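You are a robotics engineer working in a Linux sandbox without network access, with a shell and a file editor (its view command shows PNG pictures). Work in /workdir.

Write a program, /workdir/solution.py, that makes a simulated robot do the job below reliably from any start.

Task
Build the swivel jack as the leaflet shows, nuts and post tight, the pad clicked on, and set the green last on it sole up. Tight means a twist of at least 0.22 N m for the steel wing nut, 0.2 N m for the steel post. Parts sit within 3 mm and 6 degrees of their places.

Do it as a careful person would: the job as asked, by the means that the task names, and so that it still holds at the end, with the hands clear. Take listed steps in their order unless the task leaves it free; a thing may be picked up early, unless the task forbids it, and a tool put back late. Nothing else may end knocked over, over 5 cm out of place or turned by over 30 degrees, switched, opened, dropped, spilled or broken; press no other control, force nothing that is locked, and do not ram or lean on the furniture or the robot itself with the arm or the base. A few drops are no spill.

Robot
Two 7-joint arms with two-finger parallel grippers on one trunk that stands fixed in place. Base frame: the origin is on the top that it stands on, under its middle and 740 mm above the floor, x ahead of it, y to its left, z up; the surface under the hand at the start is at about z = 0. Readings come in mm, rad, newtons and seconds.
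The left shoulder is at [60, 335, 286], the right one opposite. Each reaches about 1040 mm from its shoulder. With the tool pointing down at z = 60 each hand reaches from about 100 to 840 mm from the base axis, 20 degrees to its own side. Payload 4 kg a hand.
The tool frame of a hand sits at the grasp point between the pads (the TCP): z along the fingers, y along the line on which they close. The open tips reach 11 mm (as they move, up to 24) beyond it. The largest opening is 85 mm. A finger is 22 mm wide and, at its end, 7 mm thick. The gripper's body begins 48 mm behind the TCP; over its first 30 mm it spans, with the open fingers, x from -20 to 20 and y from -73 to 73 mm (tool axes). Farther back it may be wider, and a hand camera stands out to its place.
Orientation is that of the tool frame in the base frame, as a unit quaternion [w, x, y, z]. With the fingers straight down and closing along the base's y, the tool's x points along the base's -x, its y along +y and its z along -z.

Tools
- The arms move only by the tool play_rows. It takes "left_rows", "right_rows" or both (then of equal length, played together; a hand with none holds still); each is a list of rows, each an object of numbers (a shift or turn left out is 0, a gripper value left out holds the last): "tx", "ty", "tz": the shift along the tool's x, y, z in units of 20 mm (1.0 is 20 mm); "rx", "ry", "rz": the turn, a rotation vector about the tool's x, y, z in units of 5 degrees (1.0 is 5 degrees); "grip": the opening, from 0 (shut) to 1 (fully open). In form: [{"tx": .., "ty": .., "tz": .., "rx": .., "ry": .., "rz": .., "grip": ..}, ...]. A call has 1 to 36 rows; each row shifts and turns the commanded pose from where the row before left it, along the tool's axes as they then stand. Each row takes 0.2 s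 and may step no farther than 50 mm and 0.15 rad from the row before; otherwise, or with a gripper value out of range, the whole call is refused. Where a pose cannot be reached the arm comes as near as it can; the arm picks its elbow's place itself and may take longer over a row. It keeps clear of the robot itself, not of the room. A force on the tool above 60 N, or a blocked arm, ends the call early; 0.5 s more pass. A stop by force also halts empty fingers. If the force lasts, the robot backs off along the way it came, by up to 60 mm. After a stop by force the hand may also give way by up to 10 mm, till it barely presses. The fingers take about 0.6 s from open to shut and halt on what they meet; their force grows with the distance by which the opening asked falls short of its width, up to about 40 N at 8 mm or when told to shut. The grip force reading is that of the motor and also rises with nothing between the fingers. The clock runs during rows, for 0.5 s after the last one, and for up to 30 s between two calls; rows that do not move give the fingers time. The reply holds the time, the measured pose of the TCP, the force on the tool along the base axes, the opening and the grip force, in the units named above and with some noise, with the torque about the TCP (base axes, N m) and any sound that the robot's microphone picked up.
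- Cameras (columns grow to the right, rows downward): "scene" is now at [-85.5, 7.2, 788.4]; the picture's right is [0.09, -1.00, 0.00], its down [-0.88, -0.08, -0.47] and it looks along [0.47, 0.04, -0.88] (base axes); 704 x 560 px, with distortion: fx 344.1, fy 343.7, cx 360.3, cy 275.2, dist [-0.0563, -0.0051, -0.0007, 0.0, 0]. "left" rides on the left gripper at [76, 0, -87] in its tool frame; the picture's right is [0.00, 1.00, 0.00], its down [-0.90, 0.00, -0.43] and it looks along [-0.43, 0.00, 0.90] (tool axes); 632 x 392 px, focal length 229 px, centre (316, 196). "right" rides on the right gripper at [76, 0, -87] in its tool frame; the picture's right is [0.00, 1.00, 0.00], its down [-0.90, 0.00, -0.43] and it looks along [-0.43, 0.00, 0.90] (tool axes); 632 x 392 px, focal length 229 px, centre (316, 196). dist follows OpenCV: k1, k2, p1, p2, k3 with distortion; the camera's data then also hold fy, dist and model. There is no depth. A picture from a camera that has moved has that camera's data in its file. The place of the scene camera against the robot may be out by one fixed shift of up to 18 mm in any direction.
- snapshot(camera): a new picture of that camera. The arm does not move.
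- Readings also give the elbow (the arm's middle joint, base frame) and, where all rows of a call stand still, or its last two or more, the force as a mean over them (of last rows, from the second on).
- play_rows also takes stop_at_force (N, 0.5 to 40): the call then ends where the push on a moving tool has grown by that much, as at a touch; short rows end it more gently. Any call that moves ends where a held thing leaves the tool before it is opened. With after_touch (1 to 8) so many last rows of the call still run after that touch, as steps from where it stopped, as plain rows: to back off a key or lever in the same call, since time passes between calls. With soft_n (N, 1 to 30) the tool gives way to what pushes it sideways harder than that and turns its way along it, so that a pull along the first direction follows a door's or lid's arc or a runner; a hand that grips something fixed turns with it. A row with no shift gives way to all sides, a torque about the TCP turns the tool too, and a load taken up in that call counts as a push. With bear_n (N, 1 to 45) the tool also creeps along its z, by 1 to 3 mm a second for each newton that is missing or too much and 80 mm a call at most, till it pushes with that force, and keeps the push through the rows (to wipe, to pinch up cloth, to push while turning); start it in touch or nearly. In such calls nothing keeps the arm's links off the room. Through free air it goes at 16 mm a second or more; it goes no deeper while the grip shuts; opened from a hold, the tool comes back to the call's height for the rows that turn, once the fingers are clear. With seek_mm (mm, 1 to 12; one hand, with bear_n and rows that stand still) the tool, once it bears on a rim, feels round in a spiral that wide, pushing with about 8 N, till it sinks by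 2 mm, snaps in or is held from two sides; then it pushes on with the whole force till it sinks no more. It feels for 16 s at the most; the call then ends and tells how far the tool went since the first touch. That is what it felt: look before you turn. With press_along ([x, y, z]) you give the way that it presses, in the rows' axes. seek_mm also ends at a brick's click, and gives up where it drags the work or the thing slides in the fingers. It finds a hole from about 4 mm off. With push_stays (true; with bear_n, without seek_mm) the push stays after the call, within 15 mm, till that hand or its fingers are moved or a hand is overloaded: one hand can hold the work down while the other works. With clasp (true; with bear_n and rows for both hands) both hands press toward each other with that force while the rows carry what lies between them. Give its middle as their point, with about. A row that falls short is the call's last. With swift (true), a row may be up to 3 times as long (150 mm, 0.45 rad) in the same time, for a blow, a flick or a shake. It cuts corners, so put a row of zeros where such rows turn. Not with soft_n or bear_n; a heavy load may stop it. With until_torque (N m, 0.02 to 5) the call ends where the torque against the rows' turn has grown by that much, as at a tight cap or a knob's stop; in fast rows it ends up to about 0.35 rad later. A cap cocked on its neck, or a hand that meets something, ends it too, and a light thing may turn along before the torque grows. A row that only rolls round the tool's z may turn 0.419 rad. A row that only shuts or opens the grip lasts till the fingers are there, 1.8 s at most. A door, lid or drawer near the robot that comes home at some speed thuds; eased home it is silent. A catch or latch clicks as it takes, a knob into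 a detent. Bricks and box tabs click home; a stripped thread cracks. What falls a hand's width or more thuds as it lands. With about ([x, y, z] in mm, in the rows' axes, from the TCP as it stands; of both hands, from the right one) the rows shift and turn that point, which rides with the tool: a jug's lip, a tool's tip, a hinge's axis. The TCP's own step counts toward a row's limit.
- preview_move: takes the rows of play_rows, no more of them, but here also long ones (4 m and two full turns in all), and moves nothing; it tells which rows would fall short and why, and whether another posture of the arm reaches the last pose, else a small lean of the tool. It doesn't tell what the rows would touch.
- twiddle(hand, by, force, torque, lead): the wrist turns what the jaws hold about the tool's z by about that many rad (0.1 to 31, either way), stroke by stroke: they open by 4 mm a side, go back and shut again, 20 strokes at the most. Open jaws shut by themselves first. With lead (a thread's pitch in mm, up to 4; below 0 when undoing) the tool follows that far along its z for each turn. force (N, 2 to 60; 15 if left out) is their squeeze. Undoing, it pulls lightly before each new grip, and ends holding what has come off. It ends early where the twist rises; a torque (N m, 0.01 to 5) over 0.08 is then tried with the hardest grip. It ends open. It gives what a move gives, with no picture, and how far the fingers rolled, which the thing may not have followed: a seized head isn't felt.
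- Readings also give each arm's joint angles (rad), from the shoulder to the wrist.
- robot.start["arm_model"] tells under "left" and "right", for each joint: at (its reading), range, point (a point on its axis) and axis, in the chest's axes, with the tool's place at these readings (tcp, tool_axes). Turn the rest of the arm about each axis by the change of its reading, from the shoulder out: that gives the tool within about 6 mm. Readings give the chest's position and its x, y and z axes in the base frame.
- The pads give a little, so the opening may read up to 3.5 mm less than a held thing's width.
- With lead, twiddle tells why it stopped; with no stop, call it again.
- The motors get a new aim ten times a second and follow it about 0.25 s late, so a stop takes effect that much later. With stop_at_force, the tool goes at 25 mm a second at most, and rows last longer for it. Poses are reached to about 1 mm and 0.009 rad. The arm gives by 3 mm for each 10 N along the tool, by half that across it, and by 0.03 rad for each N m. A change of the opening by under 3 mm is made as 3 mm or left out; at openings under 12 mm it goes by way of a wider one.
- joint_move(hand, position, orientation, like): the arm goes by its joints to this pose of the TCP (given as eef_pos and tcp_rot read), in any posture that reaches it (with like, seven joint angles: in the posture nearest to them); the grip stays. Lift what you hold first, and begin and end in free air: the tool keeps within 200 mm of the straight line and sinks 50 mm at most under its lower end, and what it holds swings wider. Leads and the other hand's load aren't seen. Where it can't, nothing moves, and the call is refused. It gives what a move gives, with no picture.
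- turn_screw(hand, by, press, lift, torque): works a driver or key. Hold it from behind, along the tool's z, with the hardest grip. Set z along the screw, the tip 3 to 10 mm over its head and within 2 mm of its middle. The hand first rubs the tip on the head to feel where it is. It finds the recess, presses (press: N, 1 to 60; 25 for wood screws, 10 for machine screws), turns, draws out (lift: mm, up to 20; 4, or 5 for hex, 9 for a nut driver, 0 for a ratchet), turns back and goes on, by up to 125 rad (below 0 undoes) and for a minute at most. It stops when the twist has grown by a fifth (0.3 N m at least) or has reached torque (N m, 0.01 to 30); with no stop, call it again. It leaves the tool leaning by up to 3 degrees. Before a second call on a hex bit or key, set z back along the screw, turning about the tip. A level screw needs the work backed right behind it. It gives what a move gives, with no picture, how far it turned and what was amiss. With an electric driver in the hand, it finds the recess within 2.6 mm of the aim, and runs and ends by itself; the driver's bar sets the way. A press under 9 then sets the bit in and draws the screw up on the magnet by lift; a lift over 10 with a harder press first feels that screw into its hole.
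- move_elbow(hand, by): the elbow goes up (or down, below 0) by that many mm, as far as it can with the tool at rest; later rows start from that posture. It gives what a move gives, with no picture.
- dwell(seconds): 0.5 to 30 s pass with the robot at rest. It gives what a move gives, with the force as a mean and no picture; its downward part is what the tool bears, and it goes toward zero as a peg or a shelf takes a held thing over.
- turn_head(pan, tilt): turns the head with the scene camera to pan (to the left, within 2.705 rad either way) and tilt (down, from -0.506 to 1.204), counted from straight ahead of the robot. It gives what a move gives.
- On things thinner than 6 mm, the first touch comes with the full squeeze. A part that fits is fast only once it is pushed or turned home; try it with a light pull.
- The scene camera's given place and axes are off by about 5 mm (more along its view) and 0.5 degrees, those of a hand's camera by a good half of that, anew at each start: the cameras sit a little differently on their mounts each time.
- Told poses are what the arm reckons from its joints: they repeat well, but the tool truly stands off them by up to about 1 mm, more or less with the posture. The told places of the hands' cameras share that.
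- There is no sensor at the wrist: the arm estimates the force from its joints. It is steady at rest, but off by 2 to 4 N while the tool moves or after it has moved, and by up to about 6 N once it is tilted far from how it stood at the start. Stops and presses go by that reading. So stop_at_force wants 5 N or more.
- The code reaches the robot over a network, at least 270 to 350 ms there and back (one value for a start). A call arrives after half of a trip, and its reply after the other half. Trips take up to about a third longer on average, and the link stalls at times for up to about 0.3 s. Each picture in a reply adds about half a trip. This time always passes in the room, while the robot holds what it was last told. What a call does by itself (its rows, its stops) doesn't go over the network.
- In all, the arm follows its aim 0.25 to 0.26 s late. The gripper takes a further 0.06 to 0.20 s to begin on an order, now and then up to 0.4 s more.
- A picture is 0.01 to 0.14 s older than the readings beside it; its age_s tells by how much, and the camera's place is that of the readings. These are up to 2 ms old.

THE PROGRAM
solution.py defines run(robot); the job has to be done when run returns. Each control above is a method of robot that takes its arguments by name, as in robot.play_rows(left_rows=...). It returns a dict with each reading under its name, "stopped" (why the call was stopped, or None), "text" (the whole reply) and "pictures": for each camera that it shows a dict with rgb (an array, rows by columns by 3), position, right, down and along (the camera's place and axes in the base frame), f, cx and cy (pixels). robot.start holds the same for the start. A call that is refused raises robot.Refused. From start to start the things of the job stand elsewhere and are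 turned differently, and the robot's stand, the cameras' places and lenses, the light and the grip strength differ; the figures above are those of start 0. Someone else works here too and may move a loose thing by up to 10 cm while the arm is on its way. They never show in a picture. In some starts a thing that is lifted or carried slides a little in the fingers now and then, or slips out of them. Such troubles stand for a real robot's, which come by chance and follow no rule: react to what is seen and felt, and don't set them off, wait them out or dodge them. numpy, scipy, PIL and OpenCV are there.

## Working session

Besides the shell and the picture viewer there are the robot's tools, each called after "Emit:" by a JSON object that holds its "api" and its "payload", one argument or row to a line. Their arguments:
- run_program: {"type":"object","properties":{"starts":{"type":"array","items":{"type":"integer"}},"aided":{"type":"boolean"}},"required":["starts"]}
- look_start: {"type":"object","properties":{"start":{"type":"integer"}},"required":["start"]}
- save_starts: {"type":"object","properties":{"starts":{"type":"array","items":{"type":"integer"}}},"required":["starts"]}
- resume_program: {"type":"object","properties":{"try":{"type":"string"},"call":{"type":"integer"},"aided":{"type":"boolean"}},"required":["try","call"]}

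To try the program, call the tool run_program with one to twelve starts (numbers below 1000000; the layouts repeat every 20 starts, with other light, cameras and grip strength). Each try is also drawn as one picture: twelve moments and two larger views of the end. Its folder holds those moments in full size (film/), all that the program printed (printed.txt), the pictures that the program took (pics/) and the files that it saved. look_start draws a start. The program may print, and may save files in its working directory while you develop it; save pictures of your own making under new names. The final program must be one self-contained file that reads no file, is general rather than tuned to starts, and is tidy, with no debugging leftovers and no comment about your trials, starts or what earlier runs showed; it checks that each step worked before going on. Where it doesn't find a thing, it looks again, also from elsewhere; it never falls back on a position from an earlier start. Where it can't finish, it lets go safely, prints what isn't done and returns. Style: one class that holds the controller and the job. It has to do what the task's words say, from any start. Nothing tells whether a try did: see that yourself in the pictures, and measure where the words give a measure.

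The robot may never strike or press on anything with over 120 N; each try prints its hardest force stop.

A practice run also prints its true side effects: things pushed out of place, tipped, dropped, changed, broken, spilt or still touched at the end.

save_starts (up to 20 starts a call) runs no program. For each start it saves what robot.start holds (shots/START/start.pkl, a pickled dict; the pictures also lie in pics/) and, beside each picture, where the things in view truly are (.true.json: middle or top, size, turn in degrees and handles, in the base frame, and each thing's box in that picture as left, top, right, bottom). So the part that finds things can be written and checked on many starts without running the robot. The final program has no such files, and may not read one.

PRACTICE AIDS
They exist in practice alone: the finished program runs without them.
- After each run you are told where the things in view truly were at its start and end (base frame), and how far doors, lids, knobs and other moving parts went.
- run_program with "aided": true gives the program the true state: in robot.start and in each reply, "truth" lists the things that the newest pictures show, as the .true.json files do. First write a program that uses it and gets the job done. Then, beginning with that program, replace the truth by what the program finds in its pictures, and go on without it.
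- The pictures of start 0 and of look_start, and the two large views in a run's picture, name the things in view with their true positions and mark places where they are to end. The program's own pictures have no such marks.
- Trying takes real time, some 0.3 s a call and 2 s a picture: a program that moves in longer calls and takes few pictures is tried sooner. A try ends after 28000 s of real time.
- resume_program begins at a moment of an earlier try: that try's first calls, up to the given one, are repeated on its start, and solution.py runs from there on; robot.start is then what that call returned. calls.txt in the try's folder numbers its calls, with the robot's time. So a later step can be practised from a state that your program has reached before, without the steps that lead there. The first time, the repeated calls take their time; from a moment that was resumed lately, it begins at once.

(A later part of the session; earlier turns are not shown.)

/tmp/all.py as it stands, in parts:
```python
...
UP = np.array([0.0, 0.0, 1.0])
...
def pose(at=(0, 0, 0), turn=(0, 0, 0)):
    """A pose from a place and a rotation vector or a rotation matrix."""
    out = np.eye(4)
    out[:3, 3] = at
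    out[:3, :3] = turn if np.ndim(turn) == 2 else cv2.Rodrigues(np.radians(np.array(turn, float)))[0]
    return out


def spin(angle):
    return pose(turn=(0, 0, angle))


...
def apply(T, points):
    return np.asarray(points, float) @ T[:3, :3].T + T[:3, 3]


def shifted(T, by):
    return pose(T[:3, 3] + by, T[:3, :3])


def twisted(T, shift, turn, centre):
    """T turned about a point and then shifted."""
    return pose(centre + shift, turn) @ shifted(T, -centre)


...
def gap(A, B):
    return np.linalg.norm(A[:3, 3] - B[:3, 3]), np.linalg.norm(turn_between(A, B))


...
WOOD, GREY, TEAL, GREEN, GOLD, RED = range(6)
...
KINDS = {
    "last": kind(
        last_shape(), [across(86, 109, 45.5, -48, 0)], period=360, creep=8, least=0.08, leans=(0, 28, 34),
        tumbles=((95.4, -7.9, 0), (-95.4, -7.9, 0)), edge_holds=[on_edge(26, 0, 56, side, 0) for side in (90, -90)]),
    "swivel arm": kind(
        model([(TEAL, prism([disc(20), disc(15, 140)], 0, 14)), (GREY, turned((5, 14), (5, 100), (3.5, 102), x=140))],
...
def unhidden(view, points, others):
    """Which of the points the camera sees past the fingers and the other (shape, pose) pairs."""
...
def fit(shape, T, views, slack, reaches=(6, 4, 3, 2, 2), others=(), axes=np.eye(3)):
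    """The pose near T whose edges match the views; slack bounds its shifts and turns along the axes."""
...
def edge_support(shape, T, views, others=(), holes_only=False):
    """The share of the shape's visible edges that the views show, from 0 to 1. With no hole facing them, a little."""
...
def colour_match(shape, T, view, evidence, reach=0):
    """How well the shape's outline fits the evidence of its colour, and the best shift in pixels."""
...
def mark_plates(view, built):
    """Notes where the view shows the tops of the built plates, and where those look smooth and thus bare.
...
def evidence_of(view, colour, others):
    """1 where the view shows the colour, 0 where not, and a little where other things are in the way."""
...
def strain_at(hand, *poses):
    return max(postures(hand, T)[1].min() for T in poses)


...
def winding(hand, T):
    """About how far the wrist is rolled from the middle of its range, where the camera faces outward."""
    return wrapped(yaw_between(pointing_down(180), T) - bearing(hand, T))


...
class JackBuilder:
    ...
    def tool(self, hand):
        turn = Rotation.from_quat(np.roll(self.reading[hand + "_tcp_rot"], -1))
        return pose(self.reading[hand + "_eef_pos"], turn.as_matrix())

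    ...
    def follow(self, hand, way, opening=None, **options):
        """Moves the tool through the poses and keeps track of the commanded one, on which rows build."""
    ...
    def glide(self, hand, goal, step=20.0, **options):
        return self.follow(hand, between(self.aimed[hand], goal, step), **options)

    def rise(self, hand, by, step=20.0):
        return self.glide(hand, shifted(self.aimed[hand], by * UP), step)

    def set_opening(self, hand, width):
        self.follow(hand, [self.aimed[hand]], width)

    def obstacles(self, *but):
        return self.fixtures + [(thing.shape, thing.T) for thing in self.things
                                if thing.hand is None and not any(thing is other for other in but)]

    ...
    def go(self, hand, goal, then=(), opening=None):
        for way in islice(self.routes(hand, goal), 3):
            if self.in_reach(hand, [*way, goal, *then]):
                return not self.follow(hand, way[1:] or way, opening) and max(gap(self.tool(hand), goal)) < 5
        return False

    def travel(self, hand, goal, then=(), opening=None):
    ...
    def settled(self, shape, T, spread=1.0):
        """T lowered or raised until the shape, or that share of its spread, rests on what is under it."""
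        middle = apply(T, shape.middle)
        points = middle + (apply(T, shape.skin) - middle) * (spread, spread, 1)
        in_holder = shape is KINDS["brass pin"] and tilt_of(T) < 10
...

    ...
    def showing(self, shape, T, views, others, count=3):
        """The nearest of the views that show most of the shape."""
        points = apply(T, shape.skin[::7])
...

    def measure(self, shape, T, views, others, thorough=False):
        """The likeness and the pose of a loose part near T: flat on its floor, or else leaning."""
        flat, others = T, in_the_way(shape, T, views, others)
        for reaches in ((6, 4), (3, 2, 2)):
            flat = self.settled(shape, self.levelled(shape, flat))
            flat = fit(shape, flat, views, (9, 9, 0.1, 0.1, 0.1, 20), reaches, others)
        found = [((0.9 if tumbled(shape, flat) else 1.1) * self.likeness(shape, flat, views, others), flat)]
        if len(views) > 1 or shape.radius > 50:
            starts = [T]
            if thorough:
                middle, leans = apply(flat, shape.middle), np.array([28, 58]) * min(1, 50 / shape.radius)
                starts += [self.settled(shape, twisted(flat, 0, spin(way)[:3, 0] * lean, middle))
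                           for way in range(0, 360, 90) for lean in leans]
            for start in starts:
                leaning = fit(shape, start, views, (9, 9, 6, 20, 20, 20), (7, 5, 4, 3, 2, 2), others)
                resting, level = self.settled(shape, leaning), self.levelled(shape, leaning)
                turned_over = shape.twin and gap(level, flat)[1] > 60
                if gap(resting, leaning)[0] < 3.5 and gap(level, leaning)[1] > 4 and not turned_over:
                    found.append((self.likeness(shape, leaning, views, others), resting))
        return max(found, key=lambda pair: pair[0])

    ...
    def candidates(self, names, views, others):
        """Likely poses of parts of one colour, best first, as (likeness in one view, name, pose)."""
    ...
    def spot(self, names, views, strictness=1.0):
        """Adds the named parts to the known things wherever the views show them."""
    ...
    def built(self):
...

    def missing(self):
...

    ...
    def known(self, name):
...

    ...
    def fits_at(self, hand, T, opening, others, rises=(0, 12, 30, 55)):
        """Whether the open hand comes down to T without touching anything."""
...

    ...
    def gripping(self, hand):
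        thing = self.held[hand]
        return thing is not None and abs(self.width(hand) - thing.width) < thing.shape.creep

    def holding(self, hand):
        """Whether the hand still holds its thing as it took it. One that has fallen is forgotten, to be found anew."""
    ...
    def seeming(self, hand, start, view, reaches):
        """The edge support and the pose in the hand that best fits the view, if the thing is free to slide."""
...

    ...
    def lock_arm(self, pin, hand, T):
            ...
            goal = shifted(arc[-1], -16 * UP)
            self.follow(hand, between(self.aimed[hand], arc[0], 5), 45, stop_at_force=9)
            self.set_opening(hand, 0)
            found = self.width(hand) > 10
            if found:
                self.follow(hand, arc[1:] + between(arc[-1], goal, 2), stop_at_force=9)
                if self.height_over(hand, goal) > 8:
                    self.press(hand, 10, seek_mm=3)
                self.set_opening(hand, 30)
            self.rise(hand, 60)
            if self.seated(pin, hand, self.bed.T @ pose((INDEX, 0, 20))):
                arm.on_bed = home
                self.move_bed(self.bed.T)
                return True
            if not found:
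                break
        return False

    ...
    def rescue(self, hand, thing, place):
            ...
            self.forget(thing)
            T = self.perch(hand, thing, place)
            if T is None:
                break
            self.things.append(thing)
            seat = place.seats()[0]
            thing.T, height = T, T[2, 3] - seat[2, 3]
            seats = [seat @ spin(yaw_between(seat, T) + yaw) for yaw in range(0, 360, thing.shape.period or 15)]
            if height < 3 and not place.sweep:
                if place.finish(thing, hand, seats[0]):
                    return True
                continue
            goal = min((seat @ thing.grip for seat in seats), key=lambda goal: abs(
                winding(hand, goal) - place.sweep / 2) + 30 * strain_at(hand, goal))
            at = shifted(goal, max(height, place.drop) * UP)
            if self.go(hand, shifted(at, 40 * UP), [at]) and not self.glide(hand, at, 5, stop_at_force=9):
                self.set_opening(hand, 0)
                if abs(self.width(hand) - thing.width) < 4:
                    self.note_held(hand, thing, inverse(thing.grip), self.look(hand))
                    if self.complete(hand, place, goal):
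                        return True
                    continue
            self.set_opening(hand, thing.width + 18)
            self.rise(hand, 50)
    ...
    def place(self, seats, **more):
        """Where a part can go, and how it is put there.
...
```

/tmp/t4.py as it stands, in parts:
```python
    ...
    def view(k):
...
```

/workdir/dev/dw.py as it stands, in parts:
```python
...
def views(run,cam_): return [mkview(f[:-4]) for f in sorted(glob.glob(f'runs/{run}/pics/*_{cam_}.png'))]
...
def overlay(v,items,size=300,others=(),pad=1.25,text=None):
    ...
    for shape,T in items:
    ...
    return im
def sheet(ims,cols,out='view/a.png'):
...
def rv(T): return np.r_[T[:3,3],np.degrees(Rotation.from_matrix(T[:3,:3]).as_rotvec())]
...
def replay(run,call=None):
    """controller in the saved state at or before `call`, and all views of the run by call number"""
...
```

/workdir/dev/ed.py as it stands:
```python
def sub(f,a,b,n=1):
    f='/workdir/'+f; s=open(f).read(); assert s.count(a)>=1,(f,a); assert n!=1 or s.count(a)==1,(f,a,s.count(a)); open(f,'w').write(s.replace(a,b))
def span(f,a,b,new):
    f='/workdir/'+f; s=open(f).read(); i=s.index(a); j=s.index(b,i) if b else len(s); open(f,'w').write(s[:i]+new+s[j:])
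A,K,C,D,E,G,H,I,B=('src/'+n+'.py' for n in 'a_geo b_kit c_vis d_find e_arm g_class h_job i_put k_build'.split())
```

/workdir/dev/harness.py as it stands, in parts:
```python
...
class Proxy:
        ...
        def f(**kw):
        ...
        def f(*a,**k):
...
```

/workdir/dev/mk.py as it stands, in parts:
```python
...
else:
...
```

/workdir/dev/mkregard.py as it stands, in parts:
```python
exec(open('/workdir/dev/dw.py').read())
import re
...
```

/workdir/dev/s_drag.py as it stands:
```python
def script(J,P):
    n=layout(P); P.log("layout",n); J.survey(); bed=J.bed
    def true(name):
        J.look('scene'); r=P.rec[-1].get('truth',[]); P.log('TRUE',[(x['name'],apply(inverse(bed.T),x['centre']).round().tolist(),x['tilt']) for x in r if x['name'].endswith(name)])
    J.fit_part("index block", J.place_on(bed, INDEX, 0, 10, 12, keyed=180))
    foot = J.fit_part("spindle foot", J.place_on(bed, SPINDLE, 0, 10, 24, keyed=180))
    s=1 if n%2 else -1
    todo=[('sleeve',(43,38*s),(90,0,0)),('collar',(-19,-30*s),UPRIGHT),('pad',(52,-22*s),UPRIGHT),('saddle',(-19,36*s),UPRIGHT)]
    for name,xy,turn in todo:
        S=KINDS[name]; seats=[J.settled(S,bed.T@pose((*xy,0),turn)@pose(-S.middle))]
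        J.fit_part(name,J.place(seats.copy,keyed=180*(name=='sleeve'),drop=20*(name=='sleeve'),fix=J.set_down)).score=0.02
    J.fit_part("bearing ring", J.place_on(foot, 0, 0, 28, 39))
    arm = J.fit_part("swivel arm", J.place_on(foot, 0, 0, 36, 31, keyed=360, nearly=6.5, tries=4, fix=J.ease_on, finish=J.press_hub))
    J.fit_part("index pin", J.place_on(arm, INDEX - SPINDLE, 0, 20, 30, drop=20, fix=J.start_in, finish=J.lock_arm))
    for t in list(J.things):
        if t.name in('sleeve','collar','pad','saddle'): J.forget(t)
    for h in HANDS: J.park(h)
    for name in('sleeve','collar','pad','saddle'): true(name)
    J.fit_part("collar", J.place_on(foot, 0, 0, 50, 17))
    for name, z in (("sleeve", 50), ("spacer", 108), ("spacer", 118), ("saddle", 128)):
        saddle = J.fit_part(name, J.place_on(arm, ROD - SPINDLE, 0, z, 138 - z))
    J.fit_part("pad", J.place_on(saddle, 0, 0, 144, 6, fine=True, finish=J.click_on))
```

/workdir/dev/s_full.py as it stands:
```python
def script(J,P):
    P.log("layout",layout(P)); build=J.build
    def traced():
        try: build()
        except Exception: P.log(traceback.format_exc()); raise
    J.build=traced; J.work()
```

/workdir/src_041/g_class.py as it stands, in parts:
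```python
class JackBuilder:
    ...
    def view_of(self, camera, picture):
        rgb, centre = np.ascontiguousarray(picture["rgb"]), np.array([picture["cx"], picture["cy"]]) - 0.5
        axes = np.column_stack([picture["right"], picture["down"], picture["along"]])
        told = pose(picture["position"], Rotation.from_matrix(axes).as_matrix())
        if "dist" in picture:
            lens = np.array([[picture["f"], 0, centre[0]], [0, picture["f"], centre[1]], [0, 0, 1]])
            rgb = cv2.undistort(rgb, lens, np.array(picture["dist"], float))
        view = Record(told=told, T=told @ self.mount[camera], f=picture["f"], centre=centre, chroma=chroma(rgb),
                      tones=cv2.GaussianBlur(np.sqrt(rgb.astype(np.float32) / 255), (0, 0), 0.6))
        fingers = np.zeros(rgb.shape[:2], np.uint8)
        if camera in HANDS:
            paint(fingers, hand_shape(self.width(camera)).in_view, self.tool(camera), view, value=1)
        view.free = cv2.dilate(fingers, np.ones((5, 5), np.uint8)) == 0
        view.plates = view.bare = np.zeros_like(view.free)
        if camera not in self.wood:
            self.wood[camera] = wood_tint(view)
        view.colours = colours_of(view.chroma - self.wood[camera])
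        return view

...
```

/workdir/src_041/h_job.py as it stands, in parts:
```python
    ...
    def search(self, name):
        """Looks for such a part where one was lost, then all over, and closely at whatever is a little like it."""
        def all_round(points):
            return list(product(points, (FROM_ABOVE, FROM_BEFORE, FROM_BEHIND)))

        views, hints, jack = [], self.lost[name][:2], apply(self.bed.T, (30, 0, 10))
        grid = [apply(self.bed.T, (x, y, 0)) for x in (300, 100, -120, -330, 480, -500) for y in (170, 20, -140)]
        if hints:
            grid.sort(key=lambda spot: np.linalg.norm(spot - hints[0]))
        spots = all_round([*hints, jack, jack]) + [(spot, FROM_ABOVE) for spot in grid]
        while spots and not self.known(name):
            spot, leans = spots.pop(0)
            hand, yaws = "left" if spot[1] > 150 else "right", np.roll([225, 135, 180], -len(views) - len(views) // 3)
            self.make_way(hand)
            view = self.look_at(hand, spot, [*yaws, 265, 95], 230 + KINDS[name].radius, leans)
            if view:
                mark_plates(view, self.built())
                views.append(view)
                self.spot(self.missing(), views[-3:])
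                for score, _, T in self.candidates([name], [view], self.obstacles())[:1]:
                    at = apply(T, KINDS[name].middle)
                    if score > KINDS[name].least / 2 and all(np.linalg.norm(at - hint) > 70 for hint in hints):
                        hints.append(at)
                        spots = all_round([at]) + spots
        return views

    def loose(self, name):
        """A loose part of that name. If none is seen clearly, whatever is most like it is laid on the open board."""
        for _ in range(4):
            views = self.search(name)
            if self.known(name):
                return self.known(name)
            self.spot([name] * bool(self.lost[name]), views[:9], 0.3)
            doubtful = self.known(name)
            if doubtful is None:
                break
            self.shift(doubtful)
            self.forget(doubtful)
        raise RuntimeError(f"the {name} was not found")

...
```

```bash
cd /workdir; cat > /tmp/e1.py <<'EE'
exec(open('/workdir/dev/ed.py').read())
sub(G,"""                middle, leans = apply(flat, shape.middle), np.array([28, 58]) * min(1, 50 / shape.radius)
                starts += [self.settled(shape, twisted(flat, 0, spin(way)[:3, 0] * lean, middle))""",
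"""                body, leans = apply(flat, shape.body), np.array([28, 58]) * min(1, 50 / shape.radius)
                starts += [self.settled(shape, twisted(flat, 0, spin(way)[:3, 0] * lean, body))""")
sub(G,"""                return not self.follow(hand, way[1:] or way, opening) and max(gap(self.tool(hand), goal)) < 5
        return False
""","""                return not self.follow(hand, way[1:] or way, opening) and self.arrive(hand, goal)
        return False

    def arrive(self, hand, goal):
        \"\"\"Makes up for what the rows of a long way have fallen short of the goal.\"\"\"
        if 4 < max(gap(self.tool(hand), goal)) < 15:
            self.aimed[hand] = self.tool(hand)
            self.glide(hand, goal)
        return max(gap(self.tool(hand), goal)) < 5
""")
sub(I,"""        thing = self.held[hand]
        support, seems = self.seeming(hand, thing.seems, view, (3, 2, 2))
        rival, elsewhere = self.seeming(hand, thing.seems, view, (14, 10, 7, 5, 4, 3, 2, 2))
""","""        thing, down = self.held[hand], -self.tool(hand)[2, :3]
        support, seems = self.seeming(hand, thing.seems, view, (3, 2, 2))
        rivals = [self.seeming(hand, shifted(thing.seems, sunk * down), view, (14, 10, 7, 5, 4, 3, 2, 2))
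                  for sunk in (0, 10, 20, 30)]
        rival, elsewhere = max(rivals, key=lambda pair: pair[0])
""")
sub(I,"""                self.set_opening(hand, 30)
            self.rise(hand, 60)
""","""                self.set_opening(hand, 30)
            else:  # it has dropped in by itself, and the shut tips press it home
                self.glide(hand, shifted(arc[0], -9 * UP), 1.2, stop_at_force=12)
            self.rise(hand, 60)
""")
sub(I,"""            if height < 3 and not place.sweep:
""","""            if height < max(3, place.drop - 3) and not place.sweep:
""")
sub(I,"""            goal = min((seat @ thing.grip for seat in seats), key=lambda goal: abs(
                winding(hand, goal) - place.sweep / 2) + 30 * strain_at(hand, goal))
            at = shifted(goal, max(height, place.drop) * UP)
""","""            rise, others = max(height, place.drop) * UP, self.obstacles(thing)
            goal = min((seat @ thing.grip for seat in seats), key=lambda goal: (
                not self.fits_at(hand, shifted(goal, rise), thing.width + 18, others),
                abs(winding(hand, goal) - place.sweep / 2) + 30 * strain_at(hand, goal)))
            at = shifted(goal, rise)
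""")
EE
python3 /tmp/e1.py; awk 'length>120' src/*.py; cat > /tmp/t1.py <<'E'
exec(open('/workdir/dev/dw.py').read())
print([f.split('/')[-1] for f in glob.glob('runs/040_start61/state*')])
J,V=replay('040_start61',240); J.things=[t for t in J.things if t.name not in('collar','pad','saddle','sleeve')]
print([(t.name,t.built,round(t.score,2)) for t in J.things], J.missing())
E
python3 /tmp/t1.py; grep "=====" runs/040_start61/log.txt; tail -3 runs/040_start61/log.txt | cut -c1-200
```

```text
['state_192.pkl', 'state_151.pkl', 'state_123.pkl', 'state_218.pkl', 'state_333.pkl', 'state_68.pkl', 'state_169.pkl', 'state_84.pkl', 'state_103.pkl', 'state_52.pkl', 'state_137.pkl']
[('bed', True, 1.0), ('last', False, np.float64(0.32)), ('spindle foot', True, np.float64(0.27)), ('swivel arm', True, np.float64(0.4)), ('index pin', True, np.float64(0.51)), ('spacer', False, np.float64(0.68)), ('spacer', False, np.float64(0.66)), ('bearing ring', True, np.float64(0.36)), ('brass pin', False, np.float64(0.4)), ('post', False, np.float64(0.51)), ('wing nut', False, np.float64(0.27)), ('washer', False, np.float64(0.43)), ('washer', False, np.float64(0.41)), ('wing nut', False, np.float64(0.32)), ('index block', True, np.float64(0.31))] ['saddle', 'pad', 'collar', 'sleeve']
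===== survey  done at call 52 t 85.6
===== fit_part index block done at call 68 t 142.3
===== fit_part spindle foot done at call 84 t 166.4
===== fit_part sleeve done at call 103 t 205.4
===== fit_part collar done at call 123 t 249.1
===== fit_part pad done at call 137 t 274.7
===== fit_part saddle done at call 151 t 297.9
===== fit_part bearing ring done at call 169 t 334.0
===== fit_part swivel arm done at call 192 t 380.6
===== fit_part index pin done at call 218 t 427.5
RuntimeError: the collar was not found

end 333 cpu 69.653961921
```

```bash
cd /workdir; cat > /tmp/t1.py <<'E'
exec(open('/workdir/dev/dw.py').read())
J,V=replay('040_start61',240); J.things=[t for t in J.things if t.name not in('collar','pad','saddle','sleeve')]
vs=[v for n,v in V.items() if 222<n and v.hand!='scene'][:9]; S=KINDS['collar']; T0=pose((222,230,24))
for v in vs: mark_plates(v,J.built())
J.spot(['pad','saddle','sleeve'],vs); print([(t.name,round(float(t.score),2),rv(t.T)) for t in J.things[-3:]])
O=J.obstacles(); ims=[]
for v in vs:
    ev=evidence_of(v,GREY,O); T2=fit(S,T0,[v],(2,2,.1,.1,.1,1),(3,2,2),O)
    print(v.name,'share',round(unhidden(v,apply(T0,S.skin[::7]),O).mean(),2),'col',round(colour_match(S,T2,v,ev,1)[0],2),'edge',round(edge_support(S,T2,[v],O),2))
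    ims.append(overlay(v,[(S,T2)],160,O,pad=2.5))
for s,_,T in J.candidates(['collar'],vs,O)[:8]:
    seen=J.showing(S,T,vs,O); m=J.measure(S,T,seen,O) if seen else (0,T); print(round(s,2),rv(T),[v.name for v in seen],round(m[0],2),rv(m[1]))
J.spot(['collar'],vs,.3); print([(t.name,round(t.score,2),rv(t.T)) for t in J.things[-1:]])
sheet(ims,9)
E
python3 /tmp/t1.py
```

```text
[('saddle', 0.21, array([286.1, 230. ,  26.3,  -0.7,  10. ,  -2.4])), ('pad', 0.23, array([229.8, 160.6,  24.1,   0. ,   0. ,   7.1])), ('sleeve', 0.26, array([322.7, 171. ,  28.4, -34.2,  91. , -32.5]))]
#228 left share 0.86 col 0.07 edge 0.22
#231 left share 0.86 col 0.6 edge 0.3
#235 left share 0.0 col 0.0 edge 0.0
#239 left share 0.41 col 0.25 edge 0.36
#245 right share 0.64 col 0.46 edge 0.5
#250 right share 0.0 col 0.0 edge 0.0
#255 left share 0.0 col 0.0 edge 0.0
#260 right share 0.0 col 0.0 edge 0.0
#265 left share 0.0 col 0.0 edge 0.0
0.12 [221.9 235.5  24.1   0.    0.    4.4] ['#231 left', '#228 left', '#245 right'] 0.06 [222.3 235.4  24.1   0.   -0.    8.9]
0.06 [223.7 251.1  49.9 -94.1  49.1  94.1] ['#231 left', '#228 left', '#245 right'] 0.01 [222.1 250.8  69.1 -95.2  47.9  95.2]
0.06 [223.7 251.1  49.9 -93.9  49.2  93.9] ['#231 left', '#228 left', '#245 right'] 0.02 [222.1 250.6  69.1 -94.8  48.4  94.8]
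0.06 [224.  239.8  49.9  -1.5  90.    1.5] ['#228 left', '#231 left', '#245 right'] 0.04 [226.5 237.9  39.9  -2.8  90.    2.8]
0.06 [249.5 248.6  24.1  -0.   -0.   -1.1] [] 0 [249.5 248.6  24.1  -0.   -0.   -1.1]
0.05 [223.8 241.4  49.9  -3.6  89.9   3.6] ['#228 left', '#231 left', '#245 right'] 0.04 [226.1 242.   39.9  -1.3  90.    1.3]
0.05 [ 222.5  252.6   49.9 -103.3   38.8  103.3] ['#231 left', '#228 left', '#245 right'] 0.02 [ 223.3  251.4   45.9 -101.8   40.7  101.8]
0.05 [ 222.5  254.6   49.9 -105.    36.7  105. ] ['#231 left', '#228 left', '#245 right'] 0.02 [ 223.5  255.8   48.1 -103.2   39.   103.2]
[('sleeve', np.float64(0.26), array([322.7, 171. ,  28.4, -34.2,  91. , -32.5]))]
```

View /workdir/view/a.png

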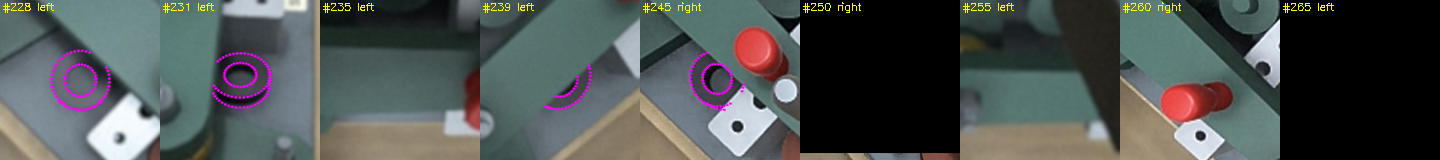

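```bash
cd /workdir; cat > /tmp/e2.py <<'EE'
exec(open('/workdir/dev/ed.py').read())
sub(H,"""                    at = apply(T, KINDS[name].middle)
                    if score > KINDS""","""                    at, view.promise = apply(T, KINDS[name].middle), score
                    if score > KINDS""")
sub(H,"""            self.spot([name] * bool(self.lost[name]), views[:9], 0.3)
""","""            for chosen in (views[:9], sorted(views, key=lambda view: view.promise)[-1:]):
                if self.lost[name] and not self.known(name):
                    self.spot([name], chosen, 0.3)
""")
sub(G,"""                      tones=cv2.GaussianBlur(np.sqrt(rgb.astype(np.float32) / 255), (0, 0), 0.6))""","""                      tones=cv2.GaussianBlur(np.sqrt(rgb.astype(np.float32) / 255), (0, 0), 0.6), promise=0.0)""")
EE
python3 /tmp/e2.py; cat > /tmp/t1.py <<'E'
exec(open('/workdir/dev/dw.py').read())
J,V=replay('040_start61',240); J.things=[t for t in J.things if t.name not in('collar','pad','saddle','sleeve')]
vs=[v for n,v in V.items() if 222<n and v.hand!='scene']; S=KINDS['collar']
for v in vs: mark_plates(v,J.built())
J.spot(['pad','saddle','sleeve'],vs[:9])
for v in vs:
    for s,_,T in J.candidates(['collar'],[v],J.obstacles())[:1]: v.promise=s; print(v.name,round(s,2),rv(T)[:3],end='; ')
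J.spot(['collar'],sorted(vs,key=lambda v:v.promise)[-1:],.3); print([(t.name,round(t.score,2),rv(t.T)) for t in J.things[-1:]])
E
python3 /tmp/t1.py
python3 - <<'E'
s=open('/workdir/dev/s_drag.py').read()
s=s.replace("('sleeve',(43,38*s),(90,0,0)),","").replace("if t.name in('sleeve','collar'","if t.name in('collar'").replace("for name in('sleeve','collar'","for name in('collar'")
open('/workdir/dev/s_drag.py','w').write(s)
E
python3 dev/mk.py dev/s_full.py; timeout 550 python3 dev/fake.py /workdir/states/state_1.pkl 1 2>&1 | tail -4; python3 dev/mk.py dev/s_drag.py
```

```text
#228 left 0.06 [225.2 238.5  39.9]; #231 left 0.12 [221.9 235.5  24.1]; #235 left 0.03 [282.2 172.5  39.9]; #239 left 0.05 [217.8 228.9  39.9]; #245 right 0.24 [222.2 231.1  24.1]; #250 right 0.03 [227.2 134.7  39.9]; #255 left 0.06 [330.5 167.6  27.7]; #260 right 0.04 [273.3 160.6  39.9]; #280 right 0.05 [ -37.8 -365.1   15.8]; #290 right 0.03 [319.  203.4  27.7]; #313 right 0.03 [ 375.4 -460.7   15.8]; #318 left 0.06 [215.5 225.7  39.9]; #321 left 0.08 [216.3 250.   24.1]; #324 left 0.04 [301.2 232.   24.1]; #327 left 0.05 [215.5 225.3  39.9]; #330 left 0.07 [216.3 250.1  24.1]; #333 left 0.04 [271.  165.3  39.9]; [('collar', np.float64(0.25), array([222.2, 231.1,  24.1,  -0. ,   0. ,   0.7]))]
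missing ['brass pin']
adding brass pin
The jack is built and the last sits on it.
The pad was pressed down, but not heard to click.
```

```bash
cd /workdir && ls && cat dev/s_drag.py && diff -r src src_041 | head -200
```

```text
dev
final_041.py
pics
runs
shots
solution.py
src
src_013
src_014
src_015
src_016
src_017
src_019
src_021
src_024
src_028
src_031
src_038
src_041
start0
states
view
def script(J,P):
    n=layout(P); P.log("layout",n); J.survey(); bed=J.bed
    def true(name):
        J.look('scene'); r=P.rec[-1].get('truth',[]); P.log('TRUE',[(x['name'],apply(inverse(bed.T),x['centre']).round().tolist(),x['tilt']) for x in r if x['name'].endswith(name)])
    J.fit_part("index block", J.place_on(bed, INDEX, 0, 10, 12, keyed=180))
    foot = J.fit_part("spindle foot", J.place_on(bed, SPINDLE, 0, 10, 24, keyed=180))
    s=1 if n%2 else -1
    todo=[('collar',(-19,-30*s),UPRIGHT),('pad',(52,-22*s),UPRIGHT),('saddle',(-19,36*s),UPRIGHT)]
    for name,xy,turn in todo:
        S=KINDS[name]; seats=[J.settled(S,bed.T@pose((*xy,0),turn)@pose(-S.middle))]
        J.fit_part(name,J.place(seats.copy,keyed=180*(name=='sleeve'),drop=20*(name=='sleeve'),fix=J.set_down)).score=0.02
    J.fit_part("bearing ring", J.place_on(foot, 0, 0, 28, 39))
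    arm = J.fit_part("swivel arm", J.place_on(foot, 0, 0, 36, 31, keyed=360, nearly=6.5, tries=4, fix=J.ease_on, finish=J.press_hub))
    J.fit_part("index pin", J.place_on(arm, INDEX - SPINDLE, 0, 20, 30, drop=20, fix=J.start_in, finish=J.lock_arm))
    for t in list(J.things):
        if t.name in('collar','pad','saddle'): J.forget(t)
    for h in HANDS: J.park(h)
    for name in('collar','pad','saddle'): true(name)
    J.fit_part("collar", J.place_on(foot, 0, 0, 50, 17))
    for name, z in (("sleeve", 50), ("spacer", 108), ("spacer", 118), ("saddle", 128)):
        saddle = J.fit_part(name, J.place_on(arm, ROD - SPINDLE, 0, z, 138 - z))
    J.fit_part("pad", J.place_on(saddle, 0, 0, 144, 6, fine=True, finish=J.click_on))
diff -r src/g_class.py src_041/g_class.py
111c111
<                 return not self.follow(hand, way[1:] or way, opening) and self.arrive(hand, goal)
---
>                 return not self.follow(hand, way[1:] or way, opening) and max(gap(self.tool(hand), goal)) < 5
114,120d113
<     def arrive(self, hand, goal):
<         """Makes up for what the rows of a long way have fallen short of the goal."""
<         if 4 < max(gap(self.tool(hand), goal)) < 15:
<             self.aimed[hand] = self.tool(hand)
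<             self.glide(hand, goal)
<         return max(gap(self.tool(hand), goal)) < 5
< 
177c170
<                       tones=cv2.GaussianBlur(np.sqrt(rgb.astype(np.float32) / 255), (0, 0), 0.6), promise=0.0)
---
>                       tones=cv2.GaussianBlur(np.sqrt(rgb.astype(np.float32) / 255), (0, 0), 0.6))
264,265c257,258
<                 body, leans = apply(flat, shape.body), np.array([28, 58]) * min(1, 50 / shape.radius)
<                 starts += [self.settled(shape, twisted(flat, 0, spin(way)[:3, 0] * lean, body))
---
>                 middle, leans = apply(flat, shape.middle), np.array([28, 58]) * min(1, 50 / shape.radius)
>                 starts += [self.settled(shape, twisted(flat, 0, spin(way)[:3, 0] * lean, middle))
diff -r src/h_job.py src_041/h_job.py
72c72
<                     at, view.promise = apply(T, KINDS[name].middle), score
---
>                     at = apply(T, KINDS[name].middle)
84,86c84
<             for chosen in (views[:9], sorted(views, key=lambda view: view.promise)[-1:]):
<                 if self.lost[name] and not self.known(name):
<                     self.spot([name], chosen, 0.3)
---
>             self.spot([name] * bool(self.lost[name]), views[:9], 0.3)
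diff -r src/i_put.py src_041/i_put.py
75c75
<         thing, down = self.held[hand], -self.tool(hand)[2, :3]
---
>         thing = self.held[hand]
77,79c77
<         rivals = [self.seeming(hand, shifted(thing.seems, sunk * down), view, (14, 10, 7, 5, 4, 3, 2, 2))
<                   for sunk in (0, 10, 20, 30)]
<         rival, elsewhere = max(rivals, key=lambda pair: pair[0])
---
>         rival, elsewhere = self.seeming(hand, thing.seems, view, (14, 10, 7, 5, 4, 3, 2, 2))
364,365d361
<             else:  # it has dropped in by itself, and the shut tips press it home
<                 self.glide(hand, shifted(arc[0], -9 * UP), 1.2, stop_at_force=12)
468c464
<             if height < max(3, place.drop - 3) and not place.sweep:
---
>             if height < 3 and not place.sweep:
472,476c468,470
<             rise, others = max(height, place.drop) * UP, self.obstacles(thing)
<             goal = min((seat @ thing.grip for seat in seats), key=lambda goal: (
<                 not self.fits_at(hand, shifted(goal, rise), thing.width + 18, others),
<                 abs(winding(hand, goal) - place.sweep / 2) + 30 * strain_at(hand, goal)))
<             at = shifted(goal, rise)
---
>             goal = min((seat @ thing.grip for seat in seats), key=lambda goal: abs(
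>                 winding(hand, goal) - place.sweep / 2) + 30 * strain_at(hand, goal))
>             at = shifted(goal, max(height, place.drop) * UP)
```

```bash
cd /workdir && python3 dev/mk.py dev/s_drag.py && awk 'length>120' src/*.py | head; cat dev/ev.sh; cat dev/lq.sh; cat dev/s_full.py
```

```text
#!/bin/bash
# ev.sh run-glob : notable events with call numbers
for d in /workdir/runs/$1; do echo "-- ${d##*/}"; awk '/^#[0-9]+ /{n=$1} /take .*False|put_down|^    shift|perch|rescue|draw_out|tell_sides|line_up|seated.*False|screw_on.*False|slide_in.*False|start_in.*False|ease_on.*False|press_hub.*False|take_stock|lock_arm.*False|hand_over.*-> None|sight_last False|find_bed_again|left the tool|blocked|thud|seek_mm|TRUE|MESS|REFUSED|Error/{ if ($1 ~ /^#/) {s=""; if (/left the tool/) s=s" DROP"; if (/thud/) s=s" thud"; if (/blocked/) s=s" BLOCKED"; if (/seek_mm/) s=s" seek"; printf "%s%s; ", n, s} else {l=$0; if ($1!="TRUE") gsub(/\[[^]]*\]/,"",l); gsub(/<plan[^>]*>/,"",l); gsub(/ -> None| \./,"",l); gsub(/ +/," ",l); printf "%s%s; ", n, substr(l,1,80)} }' $d/log.txt; echo; done
#!/bin/bash
# lq.sh run from to [width] : compact log
awk -v a=$2 -v b=$3 '/^#[0-9]+ /{n=substr($1,2)+0} n>=a && n<=b' /workdir/runs/$1/log.txt | grep -vE "^    confirm.*True|pic[0-9]+$|approach.*None|^    fit_part" | sed -E 's/ (l|r)(eft|ight)_rows=/ \1/; s/ q\[[^]]*\]//; s/, /,/g; s/  +/ /g; s/ g[0-9.]+//; s/ c0//; s/ M\[[^,]*,[^,]*,([^]]*)\]/ Mz\1/; s/stopped in row ([0-9]+) \([a-z]* hand\):/r\1/; s/; the commanded pose.*//; s/stop_at_force/sf/; s/until_torque/ut/; s/the torque grew by the amount asked/TORQUE/; s/\[ /[/g; s/take <.*> ->/take ->/; s/ -?0\. -?0\. / /g' | cut -c1-${4:-170}
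def script(J,P):
    P.log("layout",layout(P)); build=J.build
    def traced():
        try: build()
        except Exception: P.log(traceback.format_exc()); raise
    J.build=traced; J.work()
```

Emit:
{"api": "run_program", "payload": {
  "starts": [160,161,163,164],
  "aided": true
}}

```text
start 160: the program ran to its end; ended at 3935 s after 1642 calls; force stops 0; side effects: none; picture: runs/043_start160/film.png
truly, at the start (base frame, mm): spindle foot middle [253.0, 258.0, 40.0], turned -90.0 degrees; steel washer middle [223.0, 435.0, 22.0], turned -90.0 degrees; steel washer middle [273.0, 435.0, 22.0], turned -90.0 degrees; index block middle [284.0, 389.0, 25.0], turned 85.0 degrees; brass bearing ring middle [174.0, -301.0, 16.0], turned -48.0 degrees; swivel arm middle [398.0, 169.0, 63.0], turned 105.0 degrees; black collar middle [276.0, -253.0, 16.0], turned 170.0 degrees; brass last pin middle [438.0, -127.0, 33.0], turned -90.0 degrees; red index pin middle [484.0, -180.0, 26.0], turned 165.0 degrees; long toe sleeve middle [491.0, -234.0, 29.0], turned 31.0 degrees; yellow spacer middle [233.0, -118.0, 17.0], turned -162.0 degrees; yellow spacer middle [334.0, -100.0, 17.0], turned -7.0 degrees; toe saddle middle [447.0, -74.0, 23.0], turned -14.0 degrees; green last middle [441.0, 410.0, 66.0], turned 121.0 degrees; steel wing nut middle [184.0, -101.0, 21.0], turned 176.0 degrees; steel wing nut middle [342.0, -334.0, 21.0], turned -126.0 degrees
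truly, at the end (base frame, mm): spindle foot middle [252.0, 133.0, 52.0], turned -90.0 degrees; steel washer middle [223.0, 435.0, 22.0], turned -90.0 degrees; steel washer middle [273.0, 435.0, 22.0], turned -90.0 degrees; index block middle [251.0, 45.0, 37.0], turned 90.0 degrees; swivel arm middle [250.0, 66.0, 101.0], turned -92.0 degrees; black collar middle [252.0, 133.0, 68.0], turned -136.0 degrees; brass last pin middle [438.0, -127.0, 33.0], turned -90.0 degrees; red index pin middle [250.0, 45.0, 60.0], turned 168.0 degrees; long toe sleeve middle [248.0, -6.0, 93.0], turned 33.0 degrees; yellow spacer middle [248.0, -7.0, 137.0], turned -166.0 degrees; yellow spacer middle [248.0, -6.0, 127.0], turned -9.0 degrees; toe saddle middle [248.0, -6.0, 153.0], turned -13.0 degrees; green last middle [441.0, 410.0, 66.0], turned 121.0 degrees; steel wing nut middle [180.0, -101.0, 20.0], turned 176.0 degrees; steel wing nut middle [341.0, -336.0, 20.0], turned -126.0 degrees; steel post middle [129.0, -88.0, 14.0], turned -47.0 degrees
 r=g(*a,**k); extra=''
  File "solution.py", line 2174, in fit_part
    thing, plan = self.fetch(name, place)
                  ~~~~~~~~~~^^^^^^^^^^^^^
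  File "solution.py", line 2169, in fetch
    raise RuntimeError(f"the {name} could not be picked up")
RuntimeError: the pad could not be picked up

start 161: the program ran to its end; ended at 5776 s after 4619 calls; force stops 0; side effects: none; picture: runs/043_start161/film.png
truly, at the start (base frame, mm): spindle foot middle [253.0, 408.0, 40.0], turned -90.0 degrees; steel washer middle [223.0, 585.0, 22.0], turned -90.0 degrees; steel washer middle [273.0, 585.0, 22.0], turned -90.0 degrees; index block middle [191.0, 535.0, 25.0], turned 109.0 degrees; brass bearing ring middle [189.0, -191.0, 16.0], turned 155.0 degrees; swivel arm middle [415.0, 214.0, 63.0], turned 93.0 degrees; black collar middle [171.0, -39.0, 16.0], turned -178.0 degrees; brass last pin middle [438.0, 23.0, 33.0], turned -90.0 degrees; red index pin middle [384.0, -153.0, 21.0], turned 61.0 degrees; long toe sleeve middle [404.0, -23.0, 41.0], turned 28.0 degrees; yellow spacer middle [253.0, -52.0, 17.0], turned -32.0 degrees; yellow spacer middle [20.0, 110.0, 5.0], turned -37.0 degrees; toe saddle middle [416.0, -83.0, 23.0], turned 39.0 degrees; green last middle [469.0, 517.0, 66.0], turned -13.0 degrees; steel wing nut middle [288.0, -167.0, 21.0], turned 27.0 degrees; steel wing nut middle [309.0, -3.0, 21.0], turned -1.0 degrees
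truly, at the end (base frame, mm): spindle foot middle [251.0, 284.0, 52.0], turned -90.0 degrees; steel washer middle [223.0, 585.0, 22.0], turned -90.0 degrees; steel washer middle [273.0, 585.0, 22.0], turned -90.0 degrees; index block middle [251.0, 195.0, 37.0], turned 90.0 degrees; swivel arm middle [251.0, 216.0, 101.0], turned -90.0 degrees; black collar middle [200.0, 233.0, 28.0], turned 166.0 degrees; red index pin middle [251.0, 195.0, 60.0], turned 82.0 degrees; long toe sleeve middle [404.0, -23.0, 41.0], turned 28.0 degrees; yellow spacer middle [253.0, -52.0, 17.0], turned -32.0 degrees; yellow spacer middle [20.0, 110.0, 5.0], turned -37.0 degrees; toe saddle middle [287.0, 231.0, 35.0], turned 38.0 degrees; green last middle [469.0, 517.0, 66.0], turned -13.0 degrees; steel wing nut middle [286.0, -169.0, 20.0], turned 27.0 degrees; steel wing nut middle [306.0, -3.0, 20.0], turned -1.0 degrees; steel post middle [256.0, 17.0, 26.0], turned -29.0 degrees; rubber toe pad middle [230.0, 160.0, 30.0], turned -70.0 degrees
in fit_part
    thing, plan = self.fetch(name, place)
                  ~~~~~~~~~~^^^^^^^^^^^^^
  File "solution.py", line 2152, in fetch
    thing = self.loose(name)
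  File "solution.py", line 1271, in loose
    raise RuntimeError(f"the {name} was not found")
RuntimeError: the collar was not found

start 163: the program ran to its end; ended at 1777 s after 744 calls; force stops 0; side effects: none; picture: runs/043_start163/film.png
truly, at the start (base frame, mm): spindle foot middle [303.0, 308.0, 40.0], turned -90.0 degrees; steel washer middle [273.0, 485.0, 22.0], turned -90.0 degrees; steel washer middle [323.0, 485.0, 22.0], turned -90.0 degrees; index block middle [203.0, 499.0, 22.0], turned -42.0 degrees; brass bearing ring middle [125.0, -200.0, 4.0], turned -74.0 degrees; swivel arm middle [433.0, 155.0, 63.0], turned 77.0 degrees; black collar middle [384.0, -256.0, 16.0], turned 90.0 degrees; brass last pin middle [488.0, -77.0, 33.0], turned -90.0 degrees; red index pin middle [519.0, -160.0, 21.0], turned 169.0 degrees; long toe sleeve middle [472.0, -351.0, 10.0], turned 176.0 degrees; yellow spacer middle [387.0, -183.0, 17.0], turned 138.0 degrees; yellow spacer middle [112.0, 39.0, 5.0], turned -146.0 degrees; toe saddle middle [502.0, -245.0, 23.0], turned -29.0 degrees; green last middle [502.0, 475.0, 66.0], turned -54.0 degrees; steel wing nut middle [230.0, -98.0, 21.0], turned 16.0 degrees; steel wing nut middle [238.0, -157.0, 21.0], turned 98.0 degrees
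truly, at the end (base frame, mm): spindle foot middle [301.0, 182.0, 52.0], turned -90.0 degrees; index block middle [301.0, 94.0, 37.0], turned -90.0 degrees; swivel arm middle [302.0, 115.0, 101.0], turned -89.0 degrees; black collar middle [301.0, 183.0, 68.0], turned 180.0 degrees; brass last pin middle [488.0, -77.0, 33.0], turned -90.0 degrees; red index pin middle [302.0, 95.0, 60.0], turned -101.0 degrees; long toe sleeve middle [304.0, 43.0, 93.0], turned -157.0 degrees; yellow spacer middle [304.0, 43.0, 137.0], turned 139.0 degrees; yellow spacer middle [304.0, 43.0, 127.0], turned -145.0 degrees; toe saddle middle [304.0, 43.0, 153.0], turned -28.0 degrees; green last middle [502.0, 475.0, 66.0], turned -54.0 degrees; steel wing nut middle [227.0, -99.0, 20.0], turned 16.0 degrees; steel post middle [172.0, -63.0, 14.0], turned -124.0 degrees; rubber toe pad middle [278.0, 58.0, 30.0], turned 19.0 degrees; jack bed middle [301.0, 113.0, 30.0], turned -90.0 degrees; near heel margin middle [333.0, -773.0, 186.0], turned to 77.1 degrees (shut 0.0, open 80.0)
truly, parts that move: near heel margin turns from 0 (shut) to 80 (open) degrees: 77.1 at the start, 77.1 to 77.1 on the way, 77.1 at the end
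 r=g(*a,**k); extra=''
  File "solution.py", line 2174, in fit_part
    thing, plan = self.fetch(name, place)
                  ~~~~~~~~~~^^^^^^^^^^^^^
  File "solution.py", line 2169, in fetch
    raise RuntimeError(f"the {name} could not be picked up")
RuntimeError: the pad could not be picked up

start 164: the program ran to its end; ended at 2209 s after 907 calls; force stops 0; side effects: none; picture: runs/043_start164/film.png
truly, at the start (base frame, mm): spindle foot middle [253.0, 358.0, 40.0], turned -90.0 degrees; steel washer middle [223.0, 535.0, 22.0], turned -90.0 degrees; steel washer middle [273.0, 535.0, 22.0], turned -90.0 degrees; index block middle [185.0, 457.0, 25.0], turned 72.0 degrees; brass bearing ring middle [73.0, -210.0, 4.0], turned -42.0 degrees; swivel arm middle [416.0, 91.0, 63.0], turned 121.0 degrees; black collar middle [273.0, -222.0, 16.0], turned -90.0 degrees; brass last pin middle [438.0, -27.0, 33.0], turned -90.0 degrees; red index pin middle [483.0, -160.0, 15.0], turned 86.0 degrees; long toe sleeve middle [530.0, -80.0, 10.0], turned -91.0 degrees; yellow spacer middle [130.0, -112.0, 5.0], turned 125.0 degrees; yellow spacer middle [157.0, -28.0, 11.0], turned -140.0 degrees; toe saddle middle [348.0, -81.0, 23.0], turned -138.0 degrees; green last middle [409.0, 427.0, 66.0], turned -90.0 degrees; steel wing nut middle [228.0, -29.0, 20.0], turned -39.0 degrees; steel wing nut middle [274.0, -86.0, 20.0], turned 166.0 degrees
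truly, at the end (base frame, mm): spindle foot middle [252.0, 234.0, 52.0], turned -90.0 degrees; steel washer middle [223.0, 535.0, 22.0], turned -90.0 degrees; steel washer middle [273.0, 535.0, 22.0], turned -90.0 degrees; index block middle [251.0, 145.0, 37.0], turned -90.0 degrees; brass bearing ring middle [252.0, 234.0, 46.0], turned -72.0 degrees; swivel arm middle [250.0, 166.0, 101.0], turned -92.0 degrees; black collar middle [252.0, 233.0, 68.0], turned 14.0 degrees; brass last pin middle [438.0, -27.0, 33.0], turned -90.0 degrees; red index pin middle [250.0, 146.0, 60.0], turned 11.0 degrees; long toe sleeve middle [248.0, 94.0, 93.0], turned -38.0 degrees; yellow spacer middle [249.0, 94.0, 127.0], turned 139.0 degrees; yellow spacer middle [248.0, 94.0, 137.0], turned -170.0 degrees; toe saddle middle [248.0, 94.0, 153.0], turned -165.0 degrees; green last middle [409.0, 427.0, 66.0], turned -90.0 degrees; steel wing nut middle [228.0, -29.0, 20.0], turned -40.0 degrees; steel wing nut middle [274.0, -86.0, 20.0], turned 166.0 degrees
 r=g(*a,**k); extra=''
  File "solution.py", line 2174, in fit_part
    thing, plan = self.fetch(name, place)
                  ~~~~~~~~~~^^^^^^^^^^^^^
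  File "solution.py", line 2169, in fetch
    raise RuntimeError(f"the {name} could not be picked up")
RuntimeError: the pad could not be picked up
```

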